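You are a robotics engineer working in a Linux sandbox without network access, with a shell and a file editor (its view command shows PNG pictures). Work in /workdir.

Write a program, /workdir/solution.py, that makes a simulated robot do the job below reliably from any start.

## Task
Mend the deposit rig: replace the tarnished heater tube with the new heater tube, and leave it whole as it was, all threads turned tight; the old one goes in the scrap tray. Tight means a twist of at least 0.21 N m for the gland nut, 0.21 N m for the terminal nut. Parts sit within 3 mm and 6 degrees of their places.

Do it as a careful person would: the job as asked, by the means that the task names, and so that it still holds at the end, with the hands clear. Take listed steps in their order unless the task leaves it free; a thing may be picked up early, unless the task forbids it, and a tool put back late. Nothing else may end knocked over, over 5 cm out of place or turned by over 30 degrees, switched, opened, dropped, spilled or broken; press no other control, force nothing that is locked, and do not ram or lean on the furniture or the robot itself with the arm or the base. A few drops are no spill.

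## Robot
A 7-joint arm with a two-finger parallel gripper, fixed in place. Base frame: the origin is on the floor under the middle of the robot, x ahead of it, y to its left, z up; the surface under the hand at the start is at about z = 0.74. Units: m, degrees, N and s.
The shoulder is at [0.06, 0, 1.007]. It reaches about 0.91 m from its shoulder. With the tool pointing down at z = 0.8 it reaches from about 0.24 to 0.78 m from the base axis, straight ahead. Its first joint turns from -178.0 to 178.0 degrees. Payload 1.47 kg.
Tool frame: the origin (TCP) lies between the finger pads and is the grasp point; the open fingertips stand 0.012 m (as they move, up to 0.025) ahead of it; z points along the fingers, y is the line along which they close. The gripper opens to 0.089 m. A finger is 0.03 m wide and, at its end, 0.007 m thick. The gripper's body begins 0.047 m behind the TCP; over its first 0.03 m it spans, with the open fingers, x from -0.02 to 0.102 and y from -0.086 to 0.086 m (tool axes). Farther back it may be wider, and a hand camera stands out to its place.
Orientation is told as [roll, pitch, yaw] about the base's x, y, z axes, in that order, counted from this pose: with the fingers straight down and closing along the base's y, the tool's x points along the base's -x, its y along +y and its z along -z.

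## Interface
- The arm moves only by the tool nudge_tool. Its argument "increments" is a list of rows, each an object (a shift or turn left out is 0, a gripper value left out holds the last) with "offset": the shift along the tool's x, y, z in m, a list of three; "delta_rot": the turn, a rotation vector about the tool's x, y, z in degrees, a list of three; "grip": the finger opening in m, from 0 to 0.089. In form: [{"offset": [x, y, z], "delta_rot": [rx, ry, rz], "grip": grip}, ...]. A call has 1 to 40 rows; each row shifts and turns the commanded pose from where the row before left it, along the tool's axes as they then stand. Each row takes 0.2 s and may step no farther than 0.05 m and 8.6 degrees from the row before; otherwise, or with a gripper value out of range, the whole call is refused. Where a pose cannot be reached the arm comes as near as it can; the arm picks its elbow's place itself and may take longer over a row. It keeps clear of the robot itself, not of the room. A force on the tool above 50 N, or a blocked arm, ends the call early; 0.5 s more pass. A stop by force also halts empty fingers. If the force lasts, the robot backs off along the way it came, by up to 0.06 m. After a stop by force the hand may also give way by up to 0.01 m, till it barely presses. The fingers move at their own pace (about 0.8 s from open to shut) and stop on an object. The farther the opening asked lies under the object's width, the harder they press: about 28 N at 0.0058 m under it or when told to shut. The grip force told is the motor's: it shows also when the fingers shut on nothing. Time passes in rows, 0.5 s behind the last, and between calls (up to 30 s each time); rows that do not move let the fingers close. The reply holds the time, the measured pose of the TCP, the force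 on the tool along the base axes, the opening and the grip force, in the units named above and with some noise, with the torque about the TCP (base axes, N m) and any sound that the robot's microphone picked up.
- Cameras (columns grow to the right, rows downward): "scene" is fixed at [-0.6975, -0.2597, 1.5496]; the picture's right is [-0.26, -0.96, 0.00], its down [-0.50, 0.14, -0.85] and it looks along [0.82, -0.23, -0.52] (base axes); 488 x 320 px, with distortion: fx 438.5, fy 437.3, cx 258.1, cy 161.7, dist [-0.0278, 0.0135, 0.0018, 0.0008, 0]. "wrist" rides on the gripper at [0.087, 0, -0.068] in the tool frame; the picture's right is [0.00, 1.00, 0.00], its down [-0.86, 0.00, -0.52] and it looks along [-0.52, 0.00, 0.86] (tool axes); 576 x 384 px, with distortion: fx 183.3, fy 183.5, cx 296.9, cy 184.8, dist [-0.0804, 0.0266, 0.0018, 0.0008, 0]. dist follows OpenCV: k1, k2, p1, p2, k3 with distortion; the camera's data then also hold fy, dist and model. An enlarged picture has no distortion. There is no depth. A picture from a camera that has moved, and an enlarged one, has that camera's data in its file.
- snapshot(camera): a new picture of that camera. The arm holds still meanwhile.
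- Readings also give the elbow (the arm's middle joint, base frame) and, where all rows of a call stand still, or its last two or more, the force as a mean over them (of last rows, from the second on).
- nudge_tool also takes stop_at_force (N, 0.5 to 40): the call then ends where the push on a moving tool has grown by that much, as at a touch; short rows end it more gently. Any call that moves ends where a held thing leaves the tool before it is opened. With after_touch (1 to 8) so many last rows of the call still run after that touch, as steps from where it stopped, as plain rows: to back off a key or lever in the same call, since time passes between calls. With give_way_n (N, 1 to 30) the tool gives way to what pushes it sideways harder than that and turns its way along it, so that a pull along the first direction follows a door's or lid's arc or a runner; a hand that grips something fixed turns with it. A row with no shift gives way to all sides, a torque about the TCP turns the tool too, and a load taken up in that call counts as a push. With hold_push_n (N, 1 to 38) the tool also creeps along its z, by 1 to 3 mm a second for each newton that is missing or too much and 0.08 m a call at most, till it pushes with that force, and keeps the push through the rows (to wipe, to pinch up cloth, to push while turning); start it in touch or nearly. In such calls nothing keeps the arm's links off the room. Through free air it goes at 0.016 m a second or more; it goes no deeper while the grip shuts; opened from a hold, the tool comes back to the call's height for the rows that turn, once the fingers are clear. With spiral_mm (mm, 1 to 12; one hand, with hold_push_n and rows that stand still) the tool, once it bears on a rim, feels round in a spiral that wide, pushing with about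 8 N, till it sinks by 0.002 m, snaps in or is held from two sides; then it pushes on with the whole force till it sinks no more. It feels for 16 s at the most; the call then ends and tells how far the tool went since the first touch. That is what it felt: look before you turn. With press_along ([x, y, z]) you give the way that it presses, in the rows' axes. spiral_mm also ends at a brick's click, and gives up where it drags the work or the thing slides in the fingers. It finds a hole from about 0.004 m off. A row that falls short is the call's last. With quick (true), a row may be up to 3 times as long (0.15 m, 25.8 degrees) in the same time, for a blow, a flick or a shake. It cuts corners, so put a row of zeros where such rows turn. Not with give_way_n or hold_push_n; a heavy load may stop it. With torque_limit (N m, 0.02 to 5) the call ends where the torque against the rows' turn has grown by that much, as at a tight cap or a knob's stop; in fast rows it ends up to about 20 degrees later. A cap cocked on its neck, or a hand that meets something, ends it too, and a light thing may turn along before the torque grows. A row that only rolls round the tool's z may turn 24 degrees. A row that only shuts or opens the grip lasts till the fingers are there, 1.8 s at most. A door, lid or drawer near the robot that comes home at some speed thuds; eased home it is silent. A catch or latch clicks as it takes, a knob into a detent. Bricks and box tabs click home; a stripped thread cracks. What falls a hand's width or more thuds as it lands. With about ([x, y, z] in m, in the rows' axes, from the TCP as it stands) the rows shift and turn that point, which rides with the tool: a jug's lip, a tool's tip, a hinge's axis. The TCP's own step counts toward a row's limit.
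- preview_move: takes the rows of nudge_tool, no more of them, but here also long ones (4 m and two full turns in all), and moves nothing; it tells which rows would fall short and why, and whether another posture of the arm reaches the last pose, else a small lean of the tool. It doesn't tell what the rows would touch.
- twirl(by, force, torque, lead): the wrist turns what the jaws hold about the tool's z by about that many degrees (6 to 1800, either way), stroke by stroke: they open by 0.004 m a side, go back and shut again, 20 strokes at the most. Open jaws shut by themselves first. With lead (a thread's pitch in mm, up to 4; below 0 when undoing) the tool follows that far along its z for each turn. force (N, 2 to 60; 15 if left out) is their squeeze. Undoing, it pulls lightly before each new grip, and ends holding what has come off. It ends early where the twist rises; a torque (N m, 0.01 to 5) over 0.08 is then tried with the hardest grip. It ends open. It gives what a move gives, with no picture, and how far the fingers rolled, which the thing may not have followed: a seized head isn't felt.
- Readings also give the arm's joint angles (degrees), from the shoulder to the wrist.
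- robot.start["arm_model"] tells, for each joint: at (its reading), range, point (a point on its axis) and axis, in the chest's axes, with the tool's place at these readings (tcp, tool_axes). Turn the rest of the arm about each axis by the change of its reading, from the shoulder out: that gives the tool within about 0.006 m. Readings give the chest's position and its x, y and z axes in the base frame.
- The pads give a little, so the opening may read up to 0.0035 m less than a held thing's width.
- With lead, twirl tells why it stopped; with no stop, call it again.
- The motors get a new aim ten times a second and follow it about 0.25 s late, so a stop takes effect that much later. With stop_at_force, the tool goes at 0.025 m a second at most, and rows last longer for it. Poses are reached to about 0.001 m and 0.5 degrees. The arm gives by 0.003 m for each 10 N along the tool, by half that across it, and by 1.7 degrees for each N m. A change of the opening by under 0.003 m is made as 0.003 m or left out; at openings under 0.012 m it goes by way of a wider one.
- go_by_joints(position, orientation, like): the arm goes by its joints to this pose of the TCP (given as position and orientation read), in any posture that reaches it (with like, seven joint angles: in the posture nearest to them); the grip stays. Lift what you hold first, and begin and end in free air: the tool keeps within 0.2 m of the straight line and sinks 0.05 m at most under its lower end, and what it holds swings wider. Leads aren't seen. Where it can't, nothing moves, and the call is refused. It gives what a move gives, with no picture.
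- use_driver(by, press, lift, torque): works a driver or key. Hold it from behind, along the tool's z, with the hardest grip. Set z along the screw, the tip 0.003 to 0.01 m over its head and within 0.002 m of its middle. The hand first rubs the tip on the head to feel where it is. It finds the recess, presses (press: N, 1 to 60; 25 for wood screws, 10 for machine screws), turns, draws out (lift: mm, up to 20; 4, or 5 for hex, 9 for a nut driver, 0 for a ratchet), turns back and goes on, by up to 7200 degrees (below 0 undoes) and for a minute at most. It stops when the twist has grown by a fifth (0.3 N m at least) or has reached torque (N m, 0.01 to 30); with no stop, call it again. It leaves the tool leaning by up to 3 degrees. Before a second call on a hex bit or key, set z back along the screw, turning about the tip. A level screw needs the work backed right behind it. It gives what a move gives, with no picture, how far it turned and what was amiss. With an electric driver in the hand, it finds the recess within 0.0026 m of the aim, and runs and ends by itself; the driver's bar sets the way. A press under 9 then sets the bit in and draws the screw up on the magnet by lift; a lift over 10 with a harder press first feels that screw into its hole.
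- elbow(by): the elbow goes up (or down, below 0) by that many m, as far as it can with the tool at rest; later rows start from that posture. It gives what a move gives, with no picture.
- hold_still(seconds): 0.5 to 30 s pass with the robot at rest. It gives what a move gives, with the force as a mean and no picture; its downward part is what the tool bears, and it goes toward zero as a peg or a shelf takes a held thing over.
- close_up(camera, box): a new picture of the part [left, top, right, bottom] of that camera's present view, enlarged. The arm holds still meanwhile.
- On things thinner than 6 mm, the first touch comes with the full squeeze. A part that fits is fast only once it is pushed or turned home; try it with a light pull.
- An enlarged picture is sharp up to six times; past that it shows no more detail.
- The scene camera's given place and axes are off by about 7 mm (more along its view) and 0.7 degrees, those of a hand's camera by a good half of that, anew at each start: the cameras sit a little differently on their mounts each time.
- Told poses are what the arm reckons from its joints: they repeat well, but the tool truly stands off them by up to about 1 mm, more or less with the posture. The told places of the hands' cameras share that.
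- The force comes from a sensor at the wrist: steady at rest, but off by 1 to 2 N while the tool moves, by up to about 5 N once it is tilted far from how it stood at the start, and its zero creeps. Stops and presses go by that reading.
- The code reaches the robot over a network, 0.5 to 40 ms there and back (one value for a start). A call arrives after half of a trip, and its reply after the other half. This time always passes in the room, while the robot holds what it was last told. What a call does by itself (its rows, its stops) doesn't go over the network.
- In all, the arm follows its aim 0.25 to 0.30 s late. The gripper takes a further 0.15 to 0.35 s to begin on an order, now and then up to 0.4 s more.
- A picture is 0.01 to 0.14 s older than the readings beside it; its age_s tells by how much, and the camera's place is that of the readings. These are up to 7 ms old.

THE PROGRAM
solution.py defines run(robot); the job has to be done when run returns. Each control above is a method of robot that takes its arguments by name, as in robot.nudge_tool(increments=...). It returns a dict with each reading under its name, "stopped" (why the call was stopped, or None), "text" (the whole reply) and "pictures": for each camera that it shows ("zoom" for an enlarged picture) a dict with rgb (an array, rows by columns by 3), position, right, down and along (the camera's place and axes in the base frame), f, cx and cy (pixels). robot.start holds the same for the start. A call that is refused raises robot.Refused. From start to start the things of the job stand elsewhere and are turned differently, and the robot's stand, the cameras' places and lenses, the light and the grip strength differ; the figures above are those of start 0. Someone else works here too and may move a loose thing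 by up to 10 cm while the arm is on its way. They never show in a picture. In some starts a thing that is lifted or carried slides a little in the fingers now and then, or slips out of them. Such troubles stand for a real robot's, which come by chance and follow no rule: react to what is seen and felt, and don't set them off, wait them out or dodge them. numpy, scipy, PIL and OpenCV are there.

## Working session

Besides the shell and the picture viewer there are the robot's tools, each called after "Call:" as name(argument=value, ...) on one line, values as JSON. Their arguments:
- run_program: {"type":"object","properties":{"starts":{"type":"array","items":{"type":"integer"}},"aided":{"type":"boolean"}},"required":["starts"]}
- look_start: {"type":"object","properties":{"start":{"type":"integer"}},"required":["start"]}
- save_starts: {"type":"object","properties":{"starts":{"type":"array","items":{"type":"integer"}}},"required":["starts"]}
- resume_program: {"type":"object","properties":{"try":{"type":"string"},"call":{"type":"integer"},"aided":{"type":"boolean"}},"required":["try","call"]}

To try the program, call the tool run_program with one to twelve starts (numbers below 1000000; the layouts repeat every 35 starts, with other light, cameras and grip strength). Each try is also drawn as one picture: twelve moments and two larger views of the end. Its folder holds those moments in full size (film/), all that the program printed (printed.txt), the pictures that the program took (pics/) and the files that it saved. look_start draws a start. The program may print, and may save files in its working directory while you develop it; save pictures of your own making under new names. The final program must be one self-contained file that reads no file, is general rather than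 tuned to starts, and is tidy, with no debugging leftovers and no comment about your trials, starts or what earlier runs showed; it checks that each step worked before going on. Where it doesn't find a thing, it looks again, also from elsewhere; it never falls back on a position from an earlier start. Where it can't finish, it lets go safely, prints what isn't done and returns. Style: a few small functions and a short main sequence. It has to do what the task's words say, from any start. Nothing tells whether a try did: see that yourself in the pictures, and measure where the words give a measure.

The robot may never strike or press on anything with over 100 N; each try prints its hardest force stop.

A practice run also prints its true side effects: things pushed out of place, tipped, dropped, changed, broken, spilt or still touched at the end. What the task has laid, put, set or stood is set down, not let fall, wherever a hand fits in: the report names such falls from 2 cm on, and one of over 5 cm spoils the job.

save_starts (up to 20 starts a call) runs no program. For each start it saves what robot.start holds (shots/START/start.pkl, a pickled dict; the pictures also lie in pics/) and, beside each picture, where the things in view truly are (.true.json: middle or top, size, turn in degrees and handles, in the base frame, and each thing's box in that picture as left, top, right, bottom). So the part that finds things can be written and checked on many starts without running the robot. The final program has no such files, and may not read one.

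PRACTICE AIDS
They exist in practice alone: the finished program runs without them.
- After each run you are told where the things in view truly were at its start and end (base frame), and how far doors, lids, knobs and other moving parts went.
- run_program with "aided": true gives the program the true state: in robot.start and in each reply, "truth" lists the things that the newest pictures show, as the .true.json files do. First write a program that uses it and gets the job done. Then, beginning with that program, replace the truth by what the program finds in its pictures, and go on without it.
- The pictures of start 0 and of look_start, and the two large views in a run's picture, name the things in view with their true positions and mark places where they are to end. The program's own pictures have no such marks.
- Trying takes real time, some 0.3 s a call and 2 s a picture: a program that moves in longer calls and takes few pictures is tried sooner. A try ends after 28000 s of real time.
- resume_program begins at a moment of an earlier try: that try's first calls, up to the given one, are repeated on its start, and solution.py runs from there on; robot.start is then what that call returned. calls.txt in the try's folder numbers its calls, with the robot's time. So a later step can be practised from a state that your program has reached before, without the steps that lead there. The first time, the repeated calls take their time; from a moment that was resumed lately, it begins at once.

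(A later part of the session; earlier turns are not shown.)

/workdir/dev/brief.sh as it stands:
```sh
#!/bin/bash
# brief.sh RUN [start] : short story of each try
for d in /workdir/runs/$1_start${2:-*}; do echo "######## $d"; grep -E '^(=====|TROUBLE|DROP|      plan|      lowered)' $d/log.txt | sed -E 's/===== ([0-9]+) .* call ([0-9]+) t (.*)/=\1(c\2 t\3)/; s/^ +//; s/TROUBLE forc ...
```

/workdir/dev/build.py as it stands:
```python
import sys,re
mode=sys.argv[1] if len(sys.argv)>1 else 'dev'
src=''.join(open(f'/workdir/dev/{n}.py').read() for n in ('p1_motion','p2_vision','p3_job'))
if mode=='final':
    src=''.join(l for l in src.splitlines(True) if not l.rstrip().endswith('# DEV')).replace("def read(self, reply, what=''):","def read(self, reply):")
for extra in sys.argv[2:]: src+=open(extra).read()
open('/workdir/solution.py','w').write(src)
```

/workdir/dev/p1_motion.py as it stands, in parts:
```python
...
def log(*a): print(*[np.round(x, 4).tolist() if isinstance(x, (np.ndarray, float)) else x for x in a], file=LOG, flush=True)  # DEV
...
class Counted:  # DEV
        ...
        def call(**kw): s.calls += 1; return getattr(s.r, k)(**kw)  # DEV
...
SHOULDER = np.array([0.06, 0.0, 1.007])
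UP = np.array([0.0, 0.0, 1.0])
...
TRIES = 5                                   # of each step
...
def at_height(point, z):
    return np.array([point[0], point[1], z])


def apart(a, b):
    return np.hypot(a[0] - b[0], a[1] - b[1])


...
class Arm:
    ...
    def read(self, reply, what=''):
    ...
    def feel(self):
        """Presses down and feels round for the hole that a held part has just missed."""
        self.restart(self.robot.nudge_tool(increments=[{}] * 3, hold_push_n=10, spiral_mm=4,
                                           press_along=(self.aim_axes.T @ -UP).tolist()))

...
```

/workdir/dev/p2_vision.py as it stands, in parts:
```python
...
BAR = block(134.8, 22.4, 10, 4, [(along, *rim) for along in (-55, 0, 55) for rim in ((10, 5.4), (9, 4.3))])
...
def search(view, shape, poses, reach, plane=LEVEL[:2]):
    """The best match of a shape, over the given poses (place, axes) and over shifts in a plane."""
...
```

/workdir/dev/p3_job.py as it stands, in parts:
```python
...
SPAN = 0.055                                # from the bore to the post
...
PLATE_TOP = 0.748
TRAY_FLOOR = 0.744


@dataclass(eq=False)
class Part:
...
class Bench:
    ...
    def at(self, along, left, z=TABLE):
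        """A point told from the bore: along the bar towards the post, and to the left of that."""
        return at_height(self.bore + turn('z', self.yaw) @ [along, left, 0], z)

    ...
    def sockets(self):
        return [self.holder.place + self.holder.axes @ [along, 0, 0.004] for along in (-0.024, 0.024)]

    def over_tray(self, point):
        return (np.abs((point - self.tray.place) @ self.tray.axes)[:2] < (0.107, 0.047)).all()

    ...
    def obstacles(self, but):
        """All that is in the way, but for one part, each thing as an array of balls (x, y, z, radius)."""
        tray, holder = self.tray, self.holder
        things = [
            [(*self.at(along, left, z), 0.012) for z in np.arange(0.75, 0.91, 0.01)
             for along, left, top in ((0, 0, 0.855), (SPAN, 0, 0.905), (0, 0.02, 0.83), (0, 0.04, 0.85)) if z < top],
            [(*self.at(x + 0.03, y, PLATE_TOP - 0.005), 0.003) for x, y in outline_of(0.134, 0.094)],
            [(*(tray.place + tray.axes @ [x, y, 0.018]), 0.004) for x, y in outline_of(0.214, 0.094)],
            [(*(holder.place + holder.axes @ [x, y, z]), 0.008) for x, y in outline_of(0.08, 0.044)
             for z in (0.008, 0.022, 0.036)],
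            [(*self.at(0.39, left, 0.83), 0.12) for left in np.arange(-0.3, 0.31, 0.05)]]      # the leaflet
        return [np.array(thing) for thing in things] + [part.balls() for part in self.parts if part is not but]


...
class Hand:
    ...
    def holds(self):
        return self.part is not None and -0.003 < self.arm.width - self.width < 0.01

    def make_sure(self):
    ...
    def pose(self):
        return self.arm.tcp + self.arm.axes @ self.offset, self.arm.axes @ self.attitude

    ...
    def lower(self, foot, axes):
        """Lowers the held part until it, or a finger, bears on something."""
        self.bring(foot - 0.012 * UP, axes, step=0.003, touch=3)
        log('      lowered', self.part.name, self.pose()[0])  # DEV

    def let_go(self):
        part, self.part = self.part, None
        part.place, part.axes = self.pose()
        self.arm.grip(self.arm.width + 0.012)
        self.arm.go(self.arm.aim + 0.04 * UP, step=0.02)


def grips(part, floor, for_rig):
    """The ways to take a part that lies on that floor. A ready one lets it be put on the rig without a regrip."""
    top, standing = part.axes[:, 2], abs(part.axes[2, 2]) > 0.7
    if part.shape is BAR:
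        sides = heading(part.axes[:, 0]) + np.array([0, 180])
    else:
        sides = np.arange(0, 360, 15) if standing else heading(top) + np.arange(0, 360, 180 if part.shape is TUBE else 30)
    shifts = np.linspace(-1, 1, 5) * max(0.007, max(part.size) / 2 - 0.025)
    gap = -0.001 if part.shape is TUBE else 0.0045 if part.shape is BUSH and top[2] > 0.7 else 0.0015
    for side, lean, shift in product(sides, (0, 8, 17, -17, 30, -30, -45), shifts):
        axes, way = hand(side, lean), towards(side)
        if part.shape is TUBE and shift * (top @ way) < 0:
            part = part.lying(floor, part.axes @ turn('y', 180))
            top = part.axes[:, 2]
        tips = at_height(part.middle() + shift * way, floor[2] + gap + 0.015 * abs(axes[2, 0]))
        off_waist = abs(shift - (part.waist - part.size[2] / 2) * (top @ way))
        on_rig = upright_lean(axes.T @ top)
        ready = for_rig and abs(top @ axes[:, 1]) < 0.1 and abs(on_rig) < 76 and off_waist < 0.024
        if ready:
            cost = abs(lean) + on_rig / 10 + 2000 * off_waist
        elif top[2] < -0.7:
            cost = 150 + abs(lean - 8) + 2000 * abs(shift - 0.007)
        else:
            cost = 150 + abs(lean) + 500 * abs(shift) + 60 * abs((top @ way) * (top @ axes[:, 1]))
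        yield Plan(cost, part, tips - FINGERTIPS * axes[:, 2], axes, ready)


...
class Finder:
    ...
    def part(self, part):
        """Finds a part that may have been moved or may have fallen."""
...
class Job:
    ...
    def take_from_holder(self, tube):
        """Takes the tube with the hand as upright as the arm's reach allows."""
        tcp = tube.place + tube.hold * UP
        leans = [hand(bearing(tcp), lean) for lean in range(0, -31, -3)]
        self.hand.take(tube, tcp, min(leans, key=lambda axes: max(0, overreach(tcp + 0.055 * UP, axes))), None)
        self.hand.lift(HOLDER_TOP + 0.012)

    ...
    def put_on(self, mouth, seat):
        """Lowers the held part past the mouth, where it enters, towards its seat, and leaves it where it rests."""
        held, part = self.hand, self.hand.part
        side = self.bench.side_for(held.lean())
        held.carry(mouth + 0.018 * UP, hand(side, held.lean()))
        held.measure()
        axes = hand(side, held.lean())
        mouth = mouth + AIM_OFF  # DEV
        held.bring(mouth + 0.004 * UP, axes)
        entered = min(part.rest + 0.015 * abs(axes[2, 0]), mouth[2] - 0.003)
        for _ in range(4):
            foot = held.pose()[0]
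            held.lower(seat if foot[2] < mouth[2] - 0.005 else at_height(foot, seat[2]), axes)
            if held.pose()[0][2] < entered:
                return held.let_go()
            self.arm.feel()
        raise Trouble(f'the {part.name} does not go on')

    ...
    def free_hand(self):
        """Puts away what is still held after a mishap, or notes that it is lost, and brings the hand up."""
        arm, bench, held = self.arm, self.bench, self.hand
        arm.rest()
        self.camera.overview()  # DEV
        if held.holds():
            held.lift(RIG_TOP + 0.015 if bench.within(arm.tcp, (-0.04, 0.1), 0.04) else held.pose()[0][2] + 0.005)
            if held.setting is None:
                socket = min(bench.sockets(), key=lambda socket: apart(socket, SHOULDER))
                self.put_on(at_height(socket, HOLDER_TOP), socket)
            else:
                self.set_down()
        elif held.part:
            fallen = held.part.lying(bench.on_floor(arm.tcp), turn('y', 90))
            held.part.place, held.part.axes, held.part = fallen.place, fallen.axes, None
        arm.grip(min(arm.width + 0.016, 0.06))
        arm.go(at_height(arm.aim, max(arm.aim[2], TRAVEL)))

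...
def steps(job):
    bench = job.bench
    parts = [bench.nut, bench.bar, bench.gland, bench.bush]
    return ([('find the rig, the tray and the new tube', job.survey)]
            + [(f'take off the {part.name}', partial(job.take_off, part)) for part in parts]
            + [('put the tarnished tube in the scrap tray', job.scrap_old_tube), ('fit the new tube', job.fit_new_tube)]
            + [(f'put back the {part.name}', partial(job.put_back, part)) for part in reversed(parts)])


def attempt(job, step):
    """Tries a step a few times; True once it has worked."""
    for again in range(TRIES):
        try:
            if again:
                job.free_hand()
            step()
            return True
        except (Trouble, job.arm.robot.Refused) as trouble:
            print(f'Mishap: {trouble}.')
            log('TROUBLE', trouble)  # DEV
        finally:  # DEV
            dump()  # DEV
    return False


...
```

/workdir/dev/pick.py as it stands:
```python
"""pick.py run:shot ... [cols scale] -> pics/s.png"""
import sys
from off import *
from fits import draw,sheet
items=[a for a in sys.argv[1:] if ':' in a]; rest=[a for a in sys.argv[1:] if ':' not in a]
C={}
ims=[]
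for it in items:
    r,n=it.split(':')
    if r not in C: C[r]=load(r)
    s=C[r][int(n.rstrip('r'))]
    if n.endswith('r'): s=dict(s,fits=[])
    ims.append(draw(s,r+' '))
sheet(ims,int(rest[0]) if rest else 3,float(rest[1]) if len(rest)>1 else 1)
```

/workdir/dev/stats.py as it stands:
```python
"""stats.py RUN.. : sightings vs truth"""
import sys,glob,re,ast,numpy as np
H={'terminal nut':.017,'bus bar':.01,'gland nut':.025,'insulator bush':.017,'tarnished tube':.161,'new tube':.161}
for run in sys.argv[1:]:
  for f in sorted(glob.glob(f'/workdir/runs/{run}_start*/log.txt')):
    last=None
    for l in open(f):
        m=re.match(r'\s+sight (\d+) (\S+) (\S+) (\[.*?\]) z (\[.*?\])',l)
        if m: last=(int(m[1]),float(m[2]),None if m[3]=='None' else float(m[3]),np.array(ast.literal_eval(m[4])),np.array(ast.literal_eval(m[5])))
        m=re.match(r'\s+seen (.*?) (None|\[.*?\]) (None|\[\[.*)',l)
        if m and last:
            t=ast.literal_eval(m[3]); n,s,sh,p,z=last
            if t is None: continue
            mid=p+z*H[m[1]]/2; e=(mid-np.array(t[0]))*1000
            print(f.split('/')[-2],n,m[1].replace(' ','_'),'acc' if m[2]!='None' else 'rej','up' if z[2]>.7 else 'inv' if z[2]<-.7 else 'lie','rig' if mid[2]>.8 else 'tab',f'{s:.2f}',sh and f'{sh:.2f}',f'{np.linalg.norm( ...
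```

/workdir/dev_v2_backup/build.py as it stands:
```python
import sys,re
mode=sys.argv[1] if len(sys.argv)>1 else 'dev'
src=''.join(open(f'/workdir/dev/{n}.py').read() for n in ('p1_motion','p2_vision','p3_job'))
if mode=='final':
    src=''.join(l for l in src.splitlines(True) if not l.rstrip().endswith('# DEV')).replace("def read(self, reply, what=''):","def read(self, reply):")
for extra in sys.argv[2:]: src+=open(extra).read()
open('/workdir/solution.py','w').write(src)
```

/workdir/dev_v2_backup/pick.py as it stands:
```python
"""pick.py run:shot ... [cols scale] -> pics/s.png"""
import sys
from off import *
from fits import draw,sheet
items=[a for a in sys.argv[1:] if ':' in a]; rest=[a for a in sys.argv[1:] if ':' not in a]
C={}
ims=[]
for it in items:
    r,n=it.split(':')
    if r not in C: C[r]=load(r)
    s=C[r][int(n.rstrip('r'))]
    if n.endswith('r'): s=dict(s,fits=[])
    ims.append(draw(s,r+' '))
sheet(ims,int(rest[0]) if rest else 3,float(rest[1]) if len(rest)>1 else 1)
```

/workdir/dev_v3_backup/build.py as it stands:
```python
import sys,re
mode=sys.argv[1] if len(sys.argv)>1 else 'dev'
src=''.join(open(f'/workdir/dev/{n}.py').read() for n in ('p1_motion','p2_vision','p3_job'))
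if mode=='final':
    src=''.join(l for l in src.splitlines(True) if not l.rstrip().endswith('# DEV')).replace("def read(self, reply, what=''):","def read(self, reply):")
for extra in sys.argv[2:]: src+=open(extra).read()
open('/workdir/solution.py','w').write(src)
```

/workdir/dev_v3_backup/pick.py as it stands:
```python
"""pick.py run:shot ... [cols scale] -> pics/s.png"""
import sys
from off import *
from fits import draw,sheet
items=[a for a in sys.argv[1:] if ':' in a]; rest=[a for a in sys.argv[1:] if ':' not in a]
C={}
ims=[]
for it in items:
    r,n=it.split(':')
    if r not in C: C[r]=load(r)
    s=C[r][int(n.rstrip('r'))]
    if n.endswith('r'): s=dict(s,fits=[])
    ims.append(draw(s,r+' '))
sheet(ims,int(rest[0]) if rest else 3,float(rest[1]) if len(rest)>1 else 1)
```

```bash
cd /workdir/dev; cp -r /workdir/dev /workdir/dev_v4_backup 2>/dev/null; python - <<'E'
s=open('p3_job.py').read()
def rep(a,b):
    global s
    assert s.count(a)==1,(s.count(a),a)
    s=s.replace(a,b)
# pipes
rep("""            [(*self.at(along, left, z), 0.012) for z in np.arange(0.75, 0.91, 0.01)
             for along, left, top in ((0, 0, 0.855), (SPAN, 0, 0.905), (0, 0.02, 0.83), (0, 0.04, 0.85)) if z < top],
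""","""            [(*self.at(along, left, z), radius) for z in np.arange(0.75, 0.91, 0.006)
             for along, left, top, radius in COLUMNS if z < top],
""")
rep("""TRAY_FLOOR = 0.744
""","""TRAY_FLOOR = 0.744
COLUMNS = ((0, 0, 0.855, 0.012), (SPAN, 0, 0.905, 0.012), (0, 0.02, 0.83, 0.012),      # housing, post and pipes:
           (0, 0.04, 0.85, 0.012), (-0.018, 0.04, 0.83, 0.006), (-0.03, 0.04, 0.83, 0.004))  # along, left, top, radius
""")
rep("""        return self.part is not None and -0.003 < self.arm.width - self.width < 0.01
""","""        if self.part is None:
            return False
        return -0.003 < self.arm.width - self.width < (0.0015 if self.part.shape is BAR else 0.01)
""")
rep("shifts = np.linspace(-1, 1, 5) * max(0.007, max(part.size) / 2 - 0.025)","shifts = np.linspace(-1.5, 1.5, 7) * max(0.007, max(part.size) / 2 - 0.026)")
rep("""        \"\"\"Takes the tube with the hand as upright as the arm's reach allows.\"\"\"
        tcp = tube.place + tube.hold * UP
""","""        \"\"\"Takes the tube, which may lean in its socket, with the hand as upright as the arm's reach allows.\"\"\"
        top, socket = tube.place + tube.size[2] * UP, self.bench.socket_near(tube.place)
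        if apart(top, socket) > 0.002:
            tube.place, tube.axes = socket, Rotation.from_rotvec(np.cross(UP, top - socket) / tube.size[2]).as_matrix()
        tcp = tube.place + tube.hold * tube.axes[:, 2]
""")
rep("""    def over_tray(self""","""    def socket_near(self, point):
        return min(self.sockets(), key=lambda socket: apart(socket, point))

    def over_tray(self""")
rep("socket = min(bench.sockets(), key=lambda socket: apart(socket, SHOULDER))","socket = bench.socket_near(SHOULDER)")
rep("""        for _ in range(4):
            foot = held.pose()[0]
            held.lower(seat if foot[2] < mouth[2] - 0.005 else at_height(foot, seat[2]), axes)
            if held.pose()[0][2] < entered:
                return held.let_go()
            self.arm.feel()
""","""        for again in range(5):
            if again:
                self.arm.feel()
            foot = held.pose()[0]
            held.lower(seat if foot[2] < mouth[2] - 0.005 else at_height(foot, seat[2]), axes)
            if held.pose()[0][2] < entered:
                return held.let_go()
""")
rep("""    for again in range(TRIES):
        try:""","""    job.tried.clear()
    for again in range(TRIES):
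        try:""")
rep("""            + [(f'put back the {part.name}', partial(job.put_back, part)) for part in reversed(parts)])""",
"""            + [(f'put back the {part.name}', partial(job.put_back, part)) for part in reversed(parts)]
            + [('check that the tarnished tube is still in the tray', job.scrap_old_tube)])""")
open('p3_job.py','w').write(s)
E
cat > /tmp/w.py <<'E'
import re,glob,collections,numpy as np
W=collections.defaultdict(list)
for f in sorted(glob.glob('/workdir/runs/02[6-8]_*/log.txt')):
    L=open(f).read().split('\n'); step=''
    for i,l in enumerate(L):
        if l.startswith('====='): step=re.sub(r'===== \d+ (.*) call.*',r'\1',l)
        m=re.search(r' F \[[^,]*,[^,]*, ([-\d.]+)\].* w ([\d.]+) ([\d.]+) ',l)
        if m and float(m.group(3))>15 and float(m.group(2))>0.002: W[step].append((float(m.group(2)),float(m.group(1))))
for k,v in W.items(): v=np.array(v); print(k,len(v),np.percentile(v[:,0],[0,2,50,98,100]).round(4),np.median(v[:,1]))
E
python /tmp/w.py; python pick.py 028_start12:59r 028_start12:3r 028_start12:4r 028_start12:6r 2 1.3
```

```text
take off the terminal nut 76 [0.0279 0.0279 0.028  0.0282 0.0282] -0.1
take off the bus bar 70 [0.0218 0.0218 0.022  0.0221 0.0221] -2.3
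take off the gland nut 73 [0.006  0.006  0.0294 0.0301 0.0301] -1.2
take off the insulator bush 66 [0.0147 0.0147 0.0148 0.0149 0.0149] 0.0
put the tarnished tube in the scrap tray 102 [0.0059 0.0059 0.006  0.0061 0.0061] 0.1
fit the new tube 134 [0.0051 0.0051 0.0059 0.0061 0.0061] 0.0
put back the insulator bush 182 [0.0047 0.0047 0.0148 0.0152 0.018 ] -0.1
put back the gland nut 106 [0.0252 0.0256 0.0294 0.03   0.03  ] -0.95
put back the bus bar 86 [0.0218 0.0218 0.022  0.025  0.025 ] -2.3
put back the terminal nut 78 [0.026  0.0261 0.0277 0.0282 0.0282] -0.05
```

```bash
cd /workdir/dev; python build.py dev && python -c "import ast;ast.parse(open('/workdir/solution.py').read())" && python t10.py 2>&1 | tail -15
```

```text
     on rig -104 [0.97 1.   0.25] 0.2
bus bar       plan 152 150 uv [-0.15 -0.3 ] side 30 lean 0 top 0 
     on rig 4 [-0.06 -1.   -1.  ] 0.0
new tube       plan 40 40 uv [-0.262  0.1  ] side 0 lean -17 top 0 ready
     on rig 73 [ 0. -0. -0.] 0.0
new tube       plan 150 150 uv [-0.2  0.1] side 0 lean 0 top 0 
     on rig 90 [ 0. -0. -0.] 0.0
new tube       plan 29 26 uv [-0.169  0.154] side 60 lean 17 top 0 ready
     on rig -73 [ 0. -0.  0.] 0.0
new tube       plan 153 150 uv [-0.2  0.1] side 60 lean 0 top 0 
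     on rig 90 [-0.  0. -0.] 0.0
new tube       plan 29 26 uv [-0.169  0.046] side -60 lean 17 top 0 ready
     on rig -73 [-0. -0.  0.] 0.0
new tube       plan 153 150 uv [-0.2  0.1] side -60 lean 0 top 0 
     on rig 90 [ 0.  0. -0.] 0.0
```

Call:
run_program(starts=[36,38,39,42,47,48,49,50,51,52,53,54], aided=true)

```text
start 36: the program ran to its end; ended at 1070 s after 294 calls; force stops 0; side effects: none; picture: runs/029_start36/film.png
truly, at the start (base frame, m): new heater tube middle [0.262, 0.587, 0.824], turned -54.0 degrees; bus bar middle [0.385, 0.555, 0.895], turned 45.0 degrees; gland nut middle [0.346, 0.516, 0.867], turned 45.0 degrees; terminal nut middle [0.385, 0.555, 0.908], turned 45.0 degrees; tray top [0.552, 0.368, 0.744], turned -45.0 degrees; heater tube holder middle [0.248, 0.606, 0.762], turned -54.0 degrees
truly, at the end (base frame, m): new heater tube middle [0.347, 0.516, 0.835], turned -75.0 degrees; bus bar middle [0.386, 0.554, 0.895], turned 45.0 degrees; gland nut middle [0.346, 0.516, 0.867], turned -57.0 degrees; terminal nut middle [0.385, 0.555, 0.908], turned -48.0 degrees; tarnished heater tube middle [0.555, 0.369, 0.747], turned 44.0 degrees; tray top [0.553, 0.369, 0.744], turned -46.0 degrees; scrap tray middle [0.553, 0.369, 0.751], turned -46.0 degrees; heater tube holder middle [0.248, 0.606, 0.762], turned -54.0 degrees; leaflet middle [0.543, 0.751, 0.873], turned -33.0 degrees
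The rig is mended.

start 38: the program ran to its end; ended at 1039 s after 287 calls; force stops 0; side effects: none; picture: runs/029_start38/film.png
truly, at the start (base frame, m): new heater tube middle [0.536, 0.196, 0.824], turned -72.0 degrees; bus bar middle [0.665, 0.07, 0.895], turned 0.0 degrees; gland nut middle [0.61, 0.07, 0.867], turned 0.0 degrees; terminal nut middle [0.665, 0.07, 0.908], turned 0.0 degrees; tray top [0.65, -0.18, 0.744], turned -90.0 degrees
truly, at the end (base frame, m): new heater tube middle [0.61, 0.07, 0.835], turned -90.0 degrees; bus bar middle [0.666, 0.07, 0.895], turned 0.0 degrees; gland nut middle [0.61, 0.07, 0.867], turned 76.0 degrees; terminal nut middle [0.665, 0.07, 0.908], turned 112.0 degrees; tarnished heater tube middle [0.647, -0.182, 0.747], turned 0.0 degrees; tray top [0.65, -0.18, 0.744], turned -90.0 degrees; scrap tray middle [0.65, -0.18, 0.751], turned -90.0 degrees; heater tube holder middle [0.529, 0.219, 0.762], turned -72.0 degrees; leaflet middle [0.957, 0.095, 0.873], turned -103.0 degrees
The rig is mended.

start 39: the program ran to its end; ended at 1043 s after 293 calls; force stops 0; side effects: none; picture: runs/029_start39/film.png
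truly, at the start (base frame, m): new heater tube middle [0.67, 0.276, 0.824], turned -67.0 degrees; bus bar middle [0.665, 0.07, 0.895], turned 0.0 degrees; gland nut middle [0.61, 0.07, 0.867], turned 0.0 degrees; terminal nut middle [0.665, 0.07, 0.908], turned 0.0 degrees; tray top [0.65, -0.18, 0.744], turned -90.0 degrees
truly, at the end (base frame, m): new heater tube middle [0.61, 0.07, 0.835], turned -90.0 degrees; bus bar middle [0.665, 0.07, 0.895], turned 0.0 degrees; gland nut middle [0.61, 0.07, 0.867], turned 129.0 degrees; terminal nut middle [0.665, 0.07, 0.908], turned 84.0 degrees; tarnished heater tube middle [0.651, -0.181, 0.747], turned 0.0 degrees; tray top [0.65, -0.18, 0.744], turned -90.0 degrees; scrap tray middle [0.65, -0.18, 0.751], turned -90.0 degrees; leaflet middle [0.939, 0.056, 0.873], turned -78.0 degrees; heater tube holder middle [0.66, 0.298, 0.762], turned -67.0 degrees
The rig is mended.

start 42: the program ran to its end; ended at 1035 s after 287 calls; force stops 0; side effects: none; picture: runs/029_start42/film.png
truly, at the start (base frame, m): new heater tube middle [0.431, 0.467, 0.824], turned -112.0 degrees; bus bar middle [0.565, 0.27, 0.895], turned 0.0 degrees; gland nut middle [0.51, 0.27, 0.867], turned 0.0 degrees; terminal nut middle [0.565, 0.27, 0.908], turned 0.0 degrees; tray top [0.55, 0.02, 0.744], turned -90.0 degrees
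truly, at the end (base frame, m): new heater tube middle [0.51, 0.27, 0.835], turned -166.0 degrees; bus bar middle [0.565, 0.271, 0.895], turned -1.0 degrees; gland nut middle [0.51, 0.27, 0.867], turned 154.0 degrees; terminal nut middle [0.565, 0.27, 0.908], turned -46.0 degrees; tarnished heater tube middle [0.554, 0.019, 0.747], turned -1.0 degrees; tray top [0.55, 0.02, 0.744], turned -90.0 degrees; scrap tray middle [0.55, 0.02, 0.751], turned -90.0 degrees; leaflet middle [0.847, 0.351, 0.873], turned -109.0 degrees; heater tube holder middle [0.44, 0.489, 0.762], turned -112.0 degrees
The rig is mended.

start 47: the program ran to its end; ended at 1080 s after 300 calls; force stops 0; side effects: none; picture: runs/029_start47/film.png
truly, at the start (base frame, m): new heater tube middle [0.465, 0.571, 0.824], turned -92.0 degrees; bus bar middle [0.565, 0.37, 0.895], turned 0.0 degrees; gland nut middle [0.51, 0.37, 0.867], turned 0.0 degrees; terminal nut middle [0.565, 0.37, 0.908], turned 0.0 degrees; tarnished heater tube middle [0.51, 0.37, 0.834], turned 0.0 degrees; tray top [0.55, 0.12, 0.744], turned -90.0 degrees
truly, at the end (base frame, m): new heater tube middle [0.51, 0.37, 0.835], turned -151.0 degrees; bus bar middle [0.565, 0.37, 0.895], turned 0.0 degrees; gland nut middle [0.51, 0.37, 0.867], turned -145.0 degrees; terminal nut middle [0.565, 0.37, 0.908], turned -26.0 degrees; tarnished heater tube middle [0.553, 0.119, 0.747], turned -1.0 degrees; tray top [0.55, 0.12, 0.744], turned -90.0 degrees; scrap tray middle [0.55, 0.12, 0.751], turned -90.0 degrees; leaflet middle [0.825, 0.476, 0.873], turned -87.0 degrees; heater tube holder middle [0.465, 0.595, 0.762], turned -92.0 degrees
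The rig is mended.

start 48: the program ran to its end; ended at 1033 s after 296 calls; force stops 0; side effects: none; picture: runs/029_start48/film.png
truly, at the start (base frame, m): new heater tube middle [0.315, 0.526, 0.824], turned -32.0 degrees; bus bar middle [0.491, 0.52, 0.895], turned 45.0 degrees; gland nut middle [0.453, 0.481, 0.867], turned 45.0 degrees; terminal nut middle [0.491, 0.52, 0.908], turned 45.0 degrees; tray top [0.658, 0.332, 0.744], turned -45.0 degrees; heater tube holder middle [0.294, 0.539, 0.762], turned -32.0 degrees
truly, at the end (base frame, m): new heater tube middle [0.453, 0.481, 0.835], turned -45.0 degrees; bus bar middle [0.491, 0.519, 0.895], turned 45.0 degrees; gland nut middle [0.453, 0.481, 0.867], turned 125.0 degrees; terminal nut middle [0.491, 0.52, 0.908], turned 162.0 degrees; tarnished heater tube middle [0.658, 0.329, 0.747], turned 45.0 degrees; tray top [0.658, 0.333, 0.744], turned -45.0 degrees; scrap tray middle [0.658, 0.333, 0.751], turned -45.0 degrees; leaflet middle [0.776, 0.647, 0.873], turned -41.0 degrees; heater tube holder middle [0.294, 0.539, 0.762], turned -32.0 degrees
The rig is mended.

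start 49: the program ran to its end; ended at 1024 s after 290 calls; force stops 0; side effects: none; picture: runs/029_start49/film.png
truly, at the start (base frame, m): new heater tube middle [0.578, -0.431, 0.824], turned -131.0 degrees; bus bar middle [0.449, -0.492, 0.895], turned -45.0 degrees; gland nut middle [0.41, -0.453, 0.867], turned -45.0 degrees; terminal nut middle [0.449, -0.492, 0.908], turned -45.0 degrees; tray top [0.261, -0.658, 0.744], turned -135.0 degrees
truly, at the end (base frame, m): new heater tube middle [0.41, -0.453, 0.834], turned -135.0 degrees; bus bar middle [0.449, -0.492, 0.895], turned -45.0 degrees; gland nut middle [0.41, -0.453, 0.867], turned 31.0 degrees; terminal nut middle [0.449, -0.492, 0.908], turned 22.0 degrees; tarnished heater tube middle [0.261, -0.661, 0.747], turned -45.0 degrees; tray top [0.262, -0.658, 0.744], turned -135.0 degrees; scrap tray middle [0.262, -0.658, 0.751], turned -135.0 degrees; heater tube holder middle [0.594, -0.413, 0.762], turned -131.0 degrees
The rig is mended.

start 50: the program ran to its end; ended at 1040 s after 289 calls; force stops 0; side effects: none; picture: runs/029_start50/film.png
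truly, at the start (base frame, m): new heater tube middle [0.75, 0.093, 0.824], turned -51.0 degrees; bus bar middle [0.615, 0.02, 0.895], turned 0.0 degrees; gland nut middle [0.56, 0.02, 0.867], turned 0.0 degrees; terminal nut middle [0.615, 0.02, 0.908], turned 0.0 degrees; tray top [0.6, -0.23, 0.744], turned -90.0 degrees
truly, at the end (base frame, m): new heater tube middle [0.56, 0.02, 0.835], turned -60.0 degrees; bus bar middle [0.615, 0.02, 0.895], turned 0.0 degrees; gland nut middle [0.56, 0.02, 0.867], turned 57.0 degrees; terminal nut middle [0.615, 0.02, 0.908], turned 64.0 degrees; tarnished heater tube middle [0.605, -0.232, 0.747], turned 0.0 degrees; tray top [0.6, -0.23, 0.744], turned -90.0 degrees; scrap tray middle [0.6, -0.23, 0.751], turned -90.0 degrees; heater tube holder middle [0.735, 0.112, 0.762], turned -51.0 degrees
The rig is mended.

start 51: the program ran to its end; ended at 1105 s after 338 calls; force stops 0; side effects: none; picture: runs/029_start51/film.png
truly, at the start (base frame, m): new heater tube middle [0.572, -0.103, 0.824], turned -73.0 degrees; bus bar middle [0.565, -0.23, 0.895], turned 0.0 degrees; gland nut middle [0.51, -0.23, 0.867], turned 0.0 degrees; terminal nut middle [0.565, -0.23, 0.908], turned 0.0 degrees; tray top [0.55, -0.48, 0.744], turned -90.0 degrees
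truly, at the end (base frame, m): new heater tube middle [0.51, -0.23, 0.835], turned -60.0 degrees; bus bar middle [0.565, -0.23, 0.895], turned 0.0 degrees; gland nut middle [0.51, -0.23, 0.867], turned 57.0 degrees; terminal nut middle [0.565, -0.23, 0.908], turned 29.0 degrees; tarnished heater tube middle [0.553, -0.483, 0.747], turned 180.0 degrees; tray top [0.551, -0.48, 0.744], turned -90.0 degrees; scrap tray middle [0.551, -0.48, 0.751], turned -90.0 degrees; heater tube holder middle [0.565, -0.08, 0.762], turned -73.0 degrees; leaflet middle [0.832, -0.236, 0.873], turned -72.0 degrees
Mishap: a move was stopped: stopped in row 9: the held thing left the tool.
Mishap: the terminal nut is not in the fingers.
The rig is mended.

start 52: the program ran to its end; ended at 1169 s after 297 calls; force stops 0; side effects: none; picture: runs/029_start52/film.png
truly, at the start (base frame, m): new heater tube middle [0.574, -0.267, 0.824], turned -174.0 degrees; bus bar middle [0.449, -0.421, 0.895], turned -45.0 degrees; gland nut middle [0.41, -0.382, 0.867], turned -45.0 degrees; terminal nut middle [0.449, -0.421, 0.908], turned -45.0 degrees; tray top [0.262, -0.587, 0.744], turned -135.0 degrees
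truly, at the end (base frame, m): new heater tube middle [0.41, -0.382, 0.835], turned 165.0 degrees; bus bar middle [0.449, -0.421, 0.895], turned -45.0 degrees; gland nut middle [0.41, -0.382, 0.867], turned -18.0 degrees; terminal nut middle [0.449, -0.421, 0.908], turned 59.0 degrees; tarnished heater tube middle [0.261, -0.59, 0.747], turned -45.0 degrees; tray top [0.262, -0.588, 0.744], turned -135.0 degrees; scrap tray middle [0.262, -0.588, 0.751], turned -135.0 degrees; leaflet middle [0.583, -0.633, 0.873], turned -126.0 degrees; heater tube holder middle [0.597, -0.264, 0.762], turned -174.0 degrees
The rig is mended.

start 53: the program ran to its end; ended at 1075 s after 292 calls; force stops 0; side effects: none; picture: runs/029_start53/film.png
truly, at the start (base frame, m): new heater tube middle [0.643, 0.232, 0.824], turned -94.0 degrees; bus bar middle [0.615, 0.02, 0.895], turned 0.0 degrees; gland nut middle [0.56, 0.02, 0.867], turned 0.0 degrees; terminal nut middle [0.615, 0.02, 0.908], turned 0.0 degrees; tray top [0.6, -0.23, 0.744], turned -90.0 degrees
truly, at the end (base frame, m): new heater tube middle [0.56, 0.02, 0.835], turned -120.0 degrees; bus bar middle [0.616, 0.021, 0.895], turned 0.0 degrees; gland nut middle [0.56, 0.02, 0.867], turned -96.0 degrees; terminal nut middle [0.615, 0.02, 0.908], turned 56.0 degrees; tarnished heater tube middle [0.603, -0.232, 0.747], turned 0.0 degrees; tray top [0.6, -0.23, 0.744], turned -90.0 degrees; scrap tray middle [0.6, -0.23, 0.751], turned -90.0 degrees
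The rig is mended.

start 54: the program ran to its end; ended at 1034 s after 293 calls; force stops 0; side effects: none; picture: runs/029_start54/film.png
truly, at the start (base frame, m): new heater tube middle [0.652, -0.16, 0.824], turned -77.0 degrees; bus bar middle [0.615, -0.28, 0.895], turned 0.0 degrees; gland nut middle [0.56, -0.28, 0.867], turned 0.0 degrees; terminal nut middle [0.615, -0.28, 0.908], turned 0.0 degrees; tray top [0.6, -0.53, 0.744], turned -90.0 degrees
truly, at the end (base frame, m): new heater tube middle [0.56, -0.28, 0.835], turned -60.0 degrees; bus bar middle [0.615, -0.279, 0.895], turned 0.0 degrees; gland nut middle [0.56, -0.28, 0.867], turned -105.0 degrees; terminal nut middle [0.615, -0.28, 0.908], turned 48.0 degrees; tarnished heater tube middle [0.606, -0.53, 0.747], turned -180.0 degrees; tray top [0.601, -0.53, 0.744], turned -90.0 degrees; scrap tray middle [0.601, -0.53, 0.751], turned -90.0 degrees; leaflet middle [0.864, -0.298, 0.873], turned -83.0 degrees; heater tube holder middle [0.647, -0.137, 0.762], turned -77.0 degrees
The rig is mended.
```

```bash
cd /workdir; dev/brief.sh 029 | grep -v mended; grep -h 'torque asked' runs/029_*/log.txt | sed -E 's/.* (T \[[^]]*\]) w ([0-9.]+).*STOP/\1 \2/' | cut -c1-250; grep '=====' runs/029_start52/log.txt; python dev/stats.py 029 2>&1 | tail -30
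```

```text
######## /workdir/runs/029_start36
######## /workdir/runs/029_start38
######## /workdir/runs/029_start39
######## /workdir/runs/029_start42
######## /workdir/runs/029_start47
######## /workdir/runs/029_start48
######## /workdir/runs/029_start49
######## /workdir/runs/029_start50
######## /workdir/runs/029_start51
=2(c59 t286.9);plan 11 11 uv [-0.14, -0.205] side 0 lean 0 top 1 ;TROUBLE a move was stopped: stopped in row 9: the held thing left the tool
=10(c264 t853.0);plan 0 0 uv [-0.139, -0.134] side 0 lean 0 top 1 ready;TROUBLE the terminal nut is not in the fingers;plan 0 0 uv [-0.183, -0.193] side 0 lean 0 top 1 ready;low 0.9079
######## /workdir/runs/029_start52
######## /workdir/runs/029_start53
######## /workdir/runs/029_start54
T [0.0, 0.03, -0.01] 0.0447 the twist at the wrist rose to the torque asked for fingers rolled: 395.0 | strokes: 5
T [-0.04, 0.04, 0.0] 0.0393 the twist at the wrist rose to the torque asked for fingers rolled: 211.0 | strokes: 4
T [-0.01, 0.04, -0.02] 0.0451 the twist at the wrist rose to the torque asked for fingers rolled: 395.0 | strokes: 5
T [-0.01, 0.08, -0.02] 0.04 the twist at the wrist rose to the torque asked for fingers rolled: 182.0 | strokes: 4
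T [-0.11, -0.03, -0.01] 0.0448 the twist at the wrist rose to the torque asked for fingers rolled: 310.0 | strokes: 4
T [-0.1, -0.01, 0.0] 0.0419 the twist at the wrist rose to the torque asked for fingers rolled: 218.0 | strokes: 4
T [0.09, -0.05, 0.0] 0.0456 the twist at the wrist rose to the torque asked for fingers rolled: 385.0 | strokes: 5
T [0.01, -0.02, 0.0] 0.0417 the twist at the wrist rose to the torque asked for fingers rolled: 188.0 | strokes: 4
T [0.03, -0.01, -0.01] 0.0448 the twist at the wrist rose to the torque asked for fingers rolled: 423.0 | strokes: 5
T [0.0, 0.04, -0.01] 0.0392 the twist at the wrist rose to the torque asked for fingers rolled: 221.0 | strokes: 5
T [0.02, 0.0, 0.0] 0.0461 the twist at the wrist rose to the torque asked for fingers rolled: 396.0 | strokes: 5
T [0.01, 0.01, -0.01] 0.039 the twist at the wrist rose to the torque asked for fingers rolled: 183.0 | strokes: 4
T [-0.03, 0.03, 0.0] 0.0448 the twist at the wrist rose to the torque asked for fingers rolled: 310.0 | strokes: 4
T [-0.03, 0.01, 0.0] 0.0392 the twist at the wrist rose to the torque asked for fingers rolled: 145.0 | strokes: 3
T [0.04, -0.08, -0.02] 0.0447 the twist at the wrist rose to the torque asked for fingers rolled: 437.0 | strokes: 5
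T [0.02, -0.09, -0.02] 0.0393 the twist at the wrist rose to the torque asked for fingers rolled: 183.0 | strokes: 4
T [0.0, 0.01, 0.0] 0.0455 the twist at the wrist rose to the torque asked for fingers rolled: 363.0 | strokes: 5
T [-0.07, 0.04, 0.01] 0.0419 the twist at the wrist rose to the torque asked for fingers rolled: 134.0 | strokes: 3
T [0.02, -0.04, -0.02] 0.0456 the twist at the wrist rose to the torque asked for fingers rolled: 392.0 | strokes: 5
T [0.05, -0.08, -0.02] 0.0393 the twist at the wrist rose to the torque asked for fingers rolled: 144.0 | strokes: 3
T [0.1, 0.07, 0.03] 0.0461 the twist at the wrist rose to the torque asked for fingers rolled: 412.0 | strokes: 5
T [0.08, 0.04, 0.04] 0.0392 the twist at the wrist rose to the torque asked for fingers rolled: 182.0 | strokes: 4
T [-0.06, 0.06, 0.03] 0.0448 the twist at the wrist rose to the torque asked for fingers rolled: 310.0 | strokes: 4
T [0.02, 0.09, 0.02] 0.0413 the twist at the wrist rose to the torque asked for fingers rolled: 148.0 | strokes: 3
===== 0 find the rig, the tray and the new tube call 1 t 1.1
===== 1 take off the terminal nut call 42 t 71.4
===== 2 take off the bus bar call 60 t 289.1
===== 3 take off the gland nut call 76 t 314.2
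===== 4 take off the insulator bush call 96 t 585.6
===== 5 put the tarnished tube in the scrap tray call 112 t 611.4
===== 6 fit the new tube call 143 t 664.4
===== 7 put back the insulator bush call 171 t 704.8
===== 8 put back the gland nut call 196 t 745.5
===== 9 put back the bus bar call 227 t 901.3
===== 10 put back the terminal nut call 250 t 939.8
===== 11 check that the tarnished tube is still in the tray call 283 t 1152.8
029_start53 19 tarnished_tube acc lie tab 0.77 None 1.2 [-0.3, -1.1, 0.2] tilt 90
029_start53 23 new_tube acc up rig 0.66 None 0.6 [-0.2, 0.2, 0.5] tilt 0
029_start53 24 new_tube acc up rig 0.72 None 1.2 [0.7, -0.2, 0.9] tilt 0
029_start53 25 insulator_bush acc up tab 0.74 0.81 1.1 [0.9, 0.1, 0.6] tilt 0
029_start53 27 insulator_bush acc up rig 0.66 0.87 2.5 [1.5, 0.5, 1.9] tilt 0
029_start53 28 gland_nut acc up tab 0.74 0.94 1.7 [1.2, -1.0, -0.7] tilt 0
029_start53 30 gland_nut acc up rig 0.69 0.91 0.5 [-0.2, 0.4, 0.2] tilt 0
029_start53 31 bus_bar acc up tab 0.86 0.95 1.6 [1.4, 0.1, -0.9] tilt 0
029_start53 33 bus_bar acc up rig 0.72 0.69 0.3 [-0.1, -0.1, 0.3] tilt 0
029_start53 34 terminal_nut acc up tab 0.79 0.98 1.2 [1.1, -0.4, 0.2] tilt 0
029_start53 36 terminal_nut acc up rig 0.77 0.95 0.9 [-0.2, 0.4, 0.8] tilt 0
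029_start53 37 tarnished_tube acc lie tab 0.77 None 0.9 [0.0, -0.1, -0.9] tilt 90
029_start54 12 new_tube acc up rig 0.73 None 1.2 [0.4, -1.0, 0.5] tilt 0
029_start54 13 terminal_nut acc up rig 0.77 0.95 1.0 [-0.8, -0.3, 0.5] tilt 0
029_start54 14 bus_bar acc up rig 0.72 0.74 0.9 [0.1, -0.1, 0.9] tilt 0
029_start54 15 gland_nut acc up rig 0.70 0.87 0.6 [-0.6, -0.1, 0.0] tilt 0
029_start54 16 insulator_bush acc up rig 0.68 0.73 0.5 [-0.1, -0.4, -0.2] tilt 0
029_start54 17 tarnished_tube acc up rig 0.77 None 2.0 [1.1, -0.2, 1.6] tilt 0
029_start54 19 tarnished_tube acc lie tab 0.78 None 1.1 [-0.3, -1.0, 0.1] tilt 90
029_start54 23 new_tube acc up rig 0.72 None 1.3 [0.2, -1.2, 0.5] tilt 0
029_start54 24 new_tube acc up rig 0.69 None 0.7 [-0.1, -0.1, 0.7] tilt 0
029_start54 25 insulator_bush acc up tab 0.73 0.82 0.9 [0.4, 0.8, 0.3] tilt 0
029_start54 27 insulator_bush acc up rig 0.66 0.88 0.9 [0.0, 0.0, 0.9] tilt 0
029_start54 28 gland_nut acc up tab 0.72 0.93 0.8 [0.3, -0.2, -0.7] tilt 0
029_start54 30 gland_nut acc up rig 0.69 0.86 0.8 [-0.6, -0.1, 0.5] tilt 0
029_start54 31 bus_bar acc up tab 0.85 0.95 0.5 [-0.1, 0.2, 0.4] tilt 0
029_start54 33 bus_bar acc up rig 0.72 0.73 1.2 [-0.3, -0.7, 0.9] tilt 0
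029_start54 34 terminal_nut acc up tab 0.78 0.98 0.4 [-0.2, 0.3, 0.3] tilt 0
029_start54 36 terminal_nut acc up rig 0.76 0.95 1.0 [-0.5, -0.5, 0.7] tilt 0
029_start54 37 tarnished_tube acc lie tab 0.78 None 1.4 [-0.1, -1.4, -0.0] tilt 90
```

View /workdir/runs/029_start51/film.png

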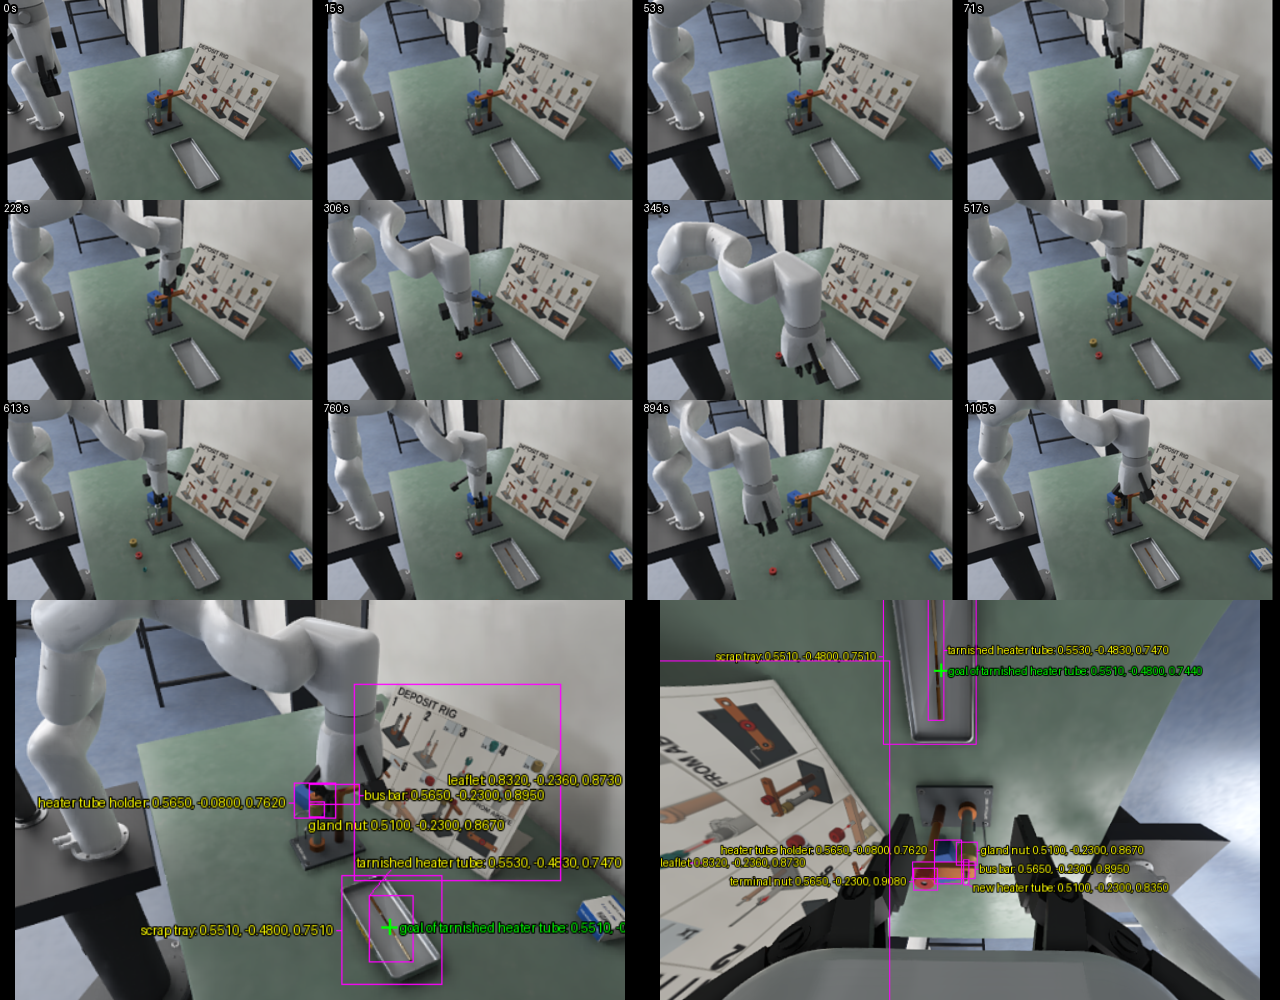

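```bash
cd /workdir; awk '/===== 3/,/===== 4/' runs/029_start52/log.txt | cut -c1-260; awk '/===== 3/,/===== 4/' runs/029_start53/log.txt | grep -E 'rolled' | cut -c1-260; python - <<'E'
import cv2,numpy as np,glob
ims=[]
for s in range(20):
    f=sorted(glob.glob(f'/workdir/shots/{s}/pics/*scene.png'))[0]
    im=cv2.imread(f); cv2.putText(im,str(s),(5,20),0,0.7,(255,0,255),2); ims.append(cv2.resize(im,None,fx=.8,fy=.8))
cv2.imwrite('/workdir/pics/s.png',np.vstack([np.hstack(ims[k:k+4]) for k in range(0,20,4)]))
E
```

```text
===== 3 take off the gland nut call 76 t 314.2
   .  t 315.7 [0.166, -0.4278, 0.9854] [0.0, -0.1, 135.1] F [-0.4, -0.1, -0.5] T [0.01, -0.05, -0.02] w 0.0337 0.0 q7 -29.4  
   .  t 317.9 [0.4108, -0.3819, 0.9855] [0.0, -0.1, 135.0] F [-0.2, 0.0, -0.5] T [0.0, -0.03, -0.02] w 0.0337 0.0 q7 -3.1  
   .  t 318.8 [0.4098, -0.3817, 0.9498] [-0.1, -0.1, 135.0] F [-0.2, 0.1, -0.4] T [-0.02, -0.02, -0.01] w 0.0337 0.1 q7 -3.4  
   .  t 319.8 [0.4097, -0.3817, 0.9501] [-0.1, -0.1, 135.0] F [-0.2, 0.0, -0.5] T [0.02, -0.02, -0.02] w 0.0337 0.1 q7 -3.4  
      sight 15 0.6952 0.8848 [0.4098, -0.3816, 0.8544] z [0.0, 0.0, 1.0] yaw -44.9368
   seen gland nut [0.4098, -0.3816, 0.8544] [[0.41, -0.382, 0.867], [0.855, 0.88], -45.0, 0]
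   .  t 321.1 [0.4097, -0.3817, 0.9501] [-0.1, -0.1, 135.0] F [-0.1, 0.1, -0.6] T [0.0, 0.0, -0.02] w 0.0456 0.1 q7 -3.4  
   .  t 321.8 [0.4098, -0.381, 0.9278] [-0.1, -0.1, 135.0] F [-0.2, 0.2, -0.7] T [-0.02, 0.0, -0.03] w 0.0461 0.0 q7 -3.5  
   .  t 324.0 [0.4096, -0.381, 0.8871] [-0.1, -0.2, 135.0] F [-0.1, 0.1, -0.9] T [0.0, 0.0, -0.02] w 0.0456 0.0 q7 -3.8  
   .  t 391.4 [0.4107, -0.382, 0.8913] [-0.8, 0.2, -65.2] F [-0.3, -0.1, -0.8] T [0.03, -0.04, -0.02] w 0.0456 0.1 q7 -161.5  fingers rolled: -880.0 | strokes: 6
   .  t 455.6 [0.4103, -0.3826, 0.8939] [0.1, -0.3, -75.6] F [-0.4, -0.2, -0.8] T [0.02, -0.05, -0.01] w 0.0456 0.0 q7 -152.7  fingers rolled: -710.0 | strokes: 5
   .  t 531.0 [0.4106, -0.3814, 0.8951] [0.0, -0.4, 58.3] F [0.1, 0.2, -1.0] T [0.0, 0.03, -0.01] w 0.0456 0.1 q7 67.2  fingers rolled: -319.0 | strokes: 7
   .  t 531.8 [0.4106, -0.3816, 0.8929] [0.0, -0.4, 58.3] F [-0.1, 0.1, -1.0] T [0.01, 0.0, 0.0] w 0.0456 0.1 q7 67.1  
   .  t 572.2 [0.4102, -0.3823, 0.8994] [0.6, 0.5, -71.7] F [0.1, 0.3, -2.2] T [-0.02, 0.03, -0.01] w 0.0292 28.5 q7 -157.6 STOP it has come off its thread and is still held fingers rolled: -412.0 | strokes: 6
   .  t 575.3 [0.4096, -0.3819, 0.9634] [0.6, 0.5, -71.7] F [-0.1, 0.3, -2.3] T [-0.01, 0.0, -0.01] w 0.0287 27.7 q7 -157.2  
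      plan 22 16 uv [-0.14, -0.066] side 108 lean 0 top 1 
   .  t 577.2 [0.2643, -0.3293, 0.9665] [0.0, 0.1, -116.5] F [0.1, 0.4, -2.2] T [-0.05, 0.04, 0.0] w 0.0287 27.9 q7 -119.3  
   .  t 578.8 [0.264, -0.3296, 0.8076] [0.0, 0.0, -116.5] F [-0.1, 0.5, -2.0] T [-0.05, 0.01, -0.02] w 0.0287 28.1 q7 -122.2  
   .  t 582.1 [0.2651, -0.3298, 0.7732] [0.0, 0.0, -116.9] F [0.4, 0.6, -0.2] T [-0.02, 0.07, 0.0] w 0.0287 28.2 q7 -123.7 STOP stopped in row 14: the force on the tool changed by as much as was asked 
      lowered gland nut [0.2653, -0.3294, 0.7402]
   .  t 583.5 [0.2652, -0.3298, 0.7732] [-0.1, 0.0, -116.9] F [0.5, 0.2, -0.9] T [0.0, 0.07, -0.01] w 0.0405 0.1 q7 -123.7  
   .  t 584.6 [0.2644, -0.329, 0.8132] [0.0, 0.0, -116.9] F [0.4, 0.3, -1.3] T [-0.02, 0.07, -0.02] w 0.0405 0.1 q7 -121.4  
   .  t 585.6 [0.2646, -0.3291, 0.8129] [-0.1, 0.0, -116.9] F [0.5, 0.0, -1.5] T [0.02, 0.08, -0.01] w 0.0405 0.0 q7 -121.4  
===== 4 take off the insulator bush call 96 t 585.6
   .  t 381.5 [0.5596, 0.0205, 0.8909] [0.0, 0.3, 3.2] F [0.2, -0.2, 0.2] T [0.04, 0.03, 0.02] w 0.0454 0.0 q7 -174.5  fingers rolled: -731.0 | strokes: 6
   .  t 458.1 [0.5604, 0.02, 0.8946] [-0.3, -0.2, -17.1] F [0.2, -0.6, -0.5] T [0.1, 0.03, 0.02] w 0.0454 0.1 q7 -157.1  fingers rolled: -880.0 | strokes: 6
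   .  t 476.2 [0.559, 0.0206, 0.8986] [-0.5, -0.3, -17.2] F [0.1, -0.6, -1.5] T [0.1, 0.02, 0.02] w 0.0299 28.2 q7 -157.0 STOP it has come off its thread and is still held fingers rolled: -180.0 | strokes: 2
```

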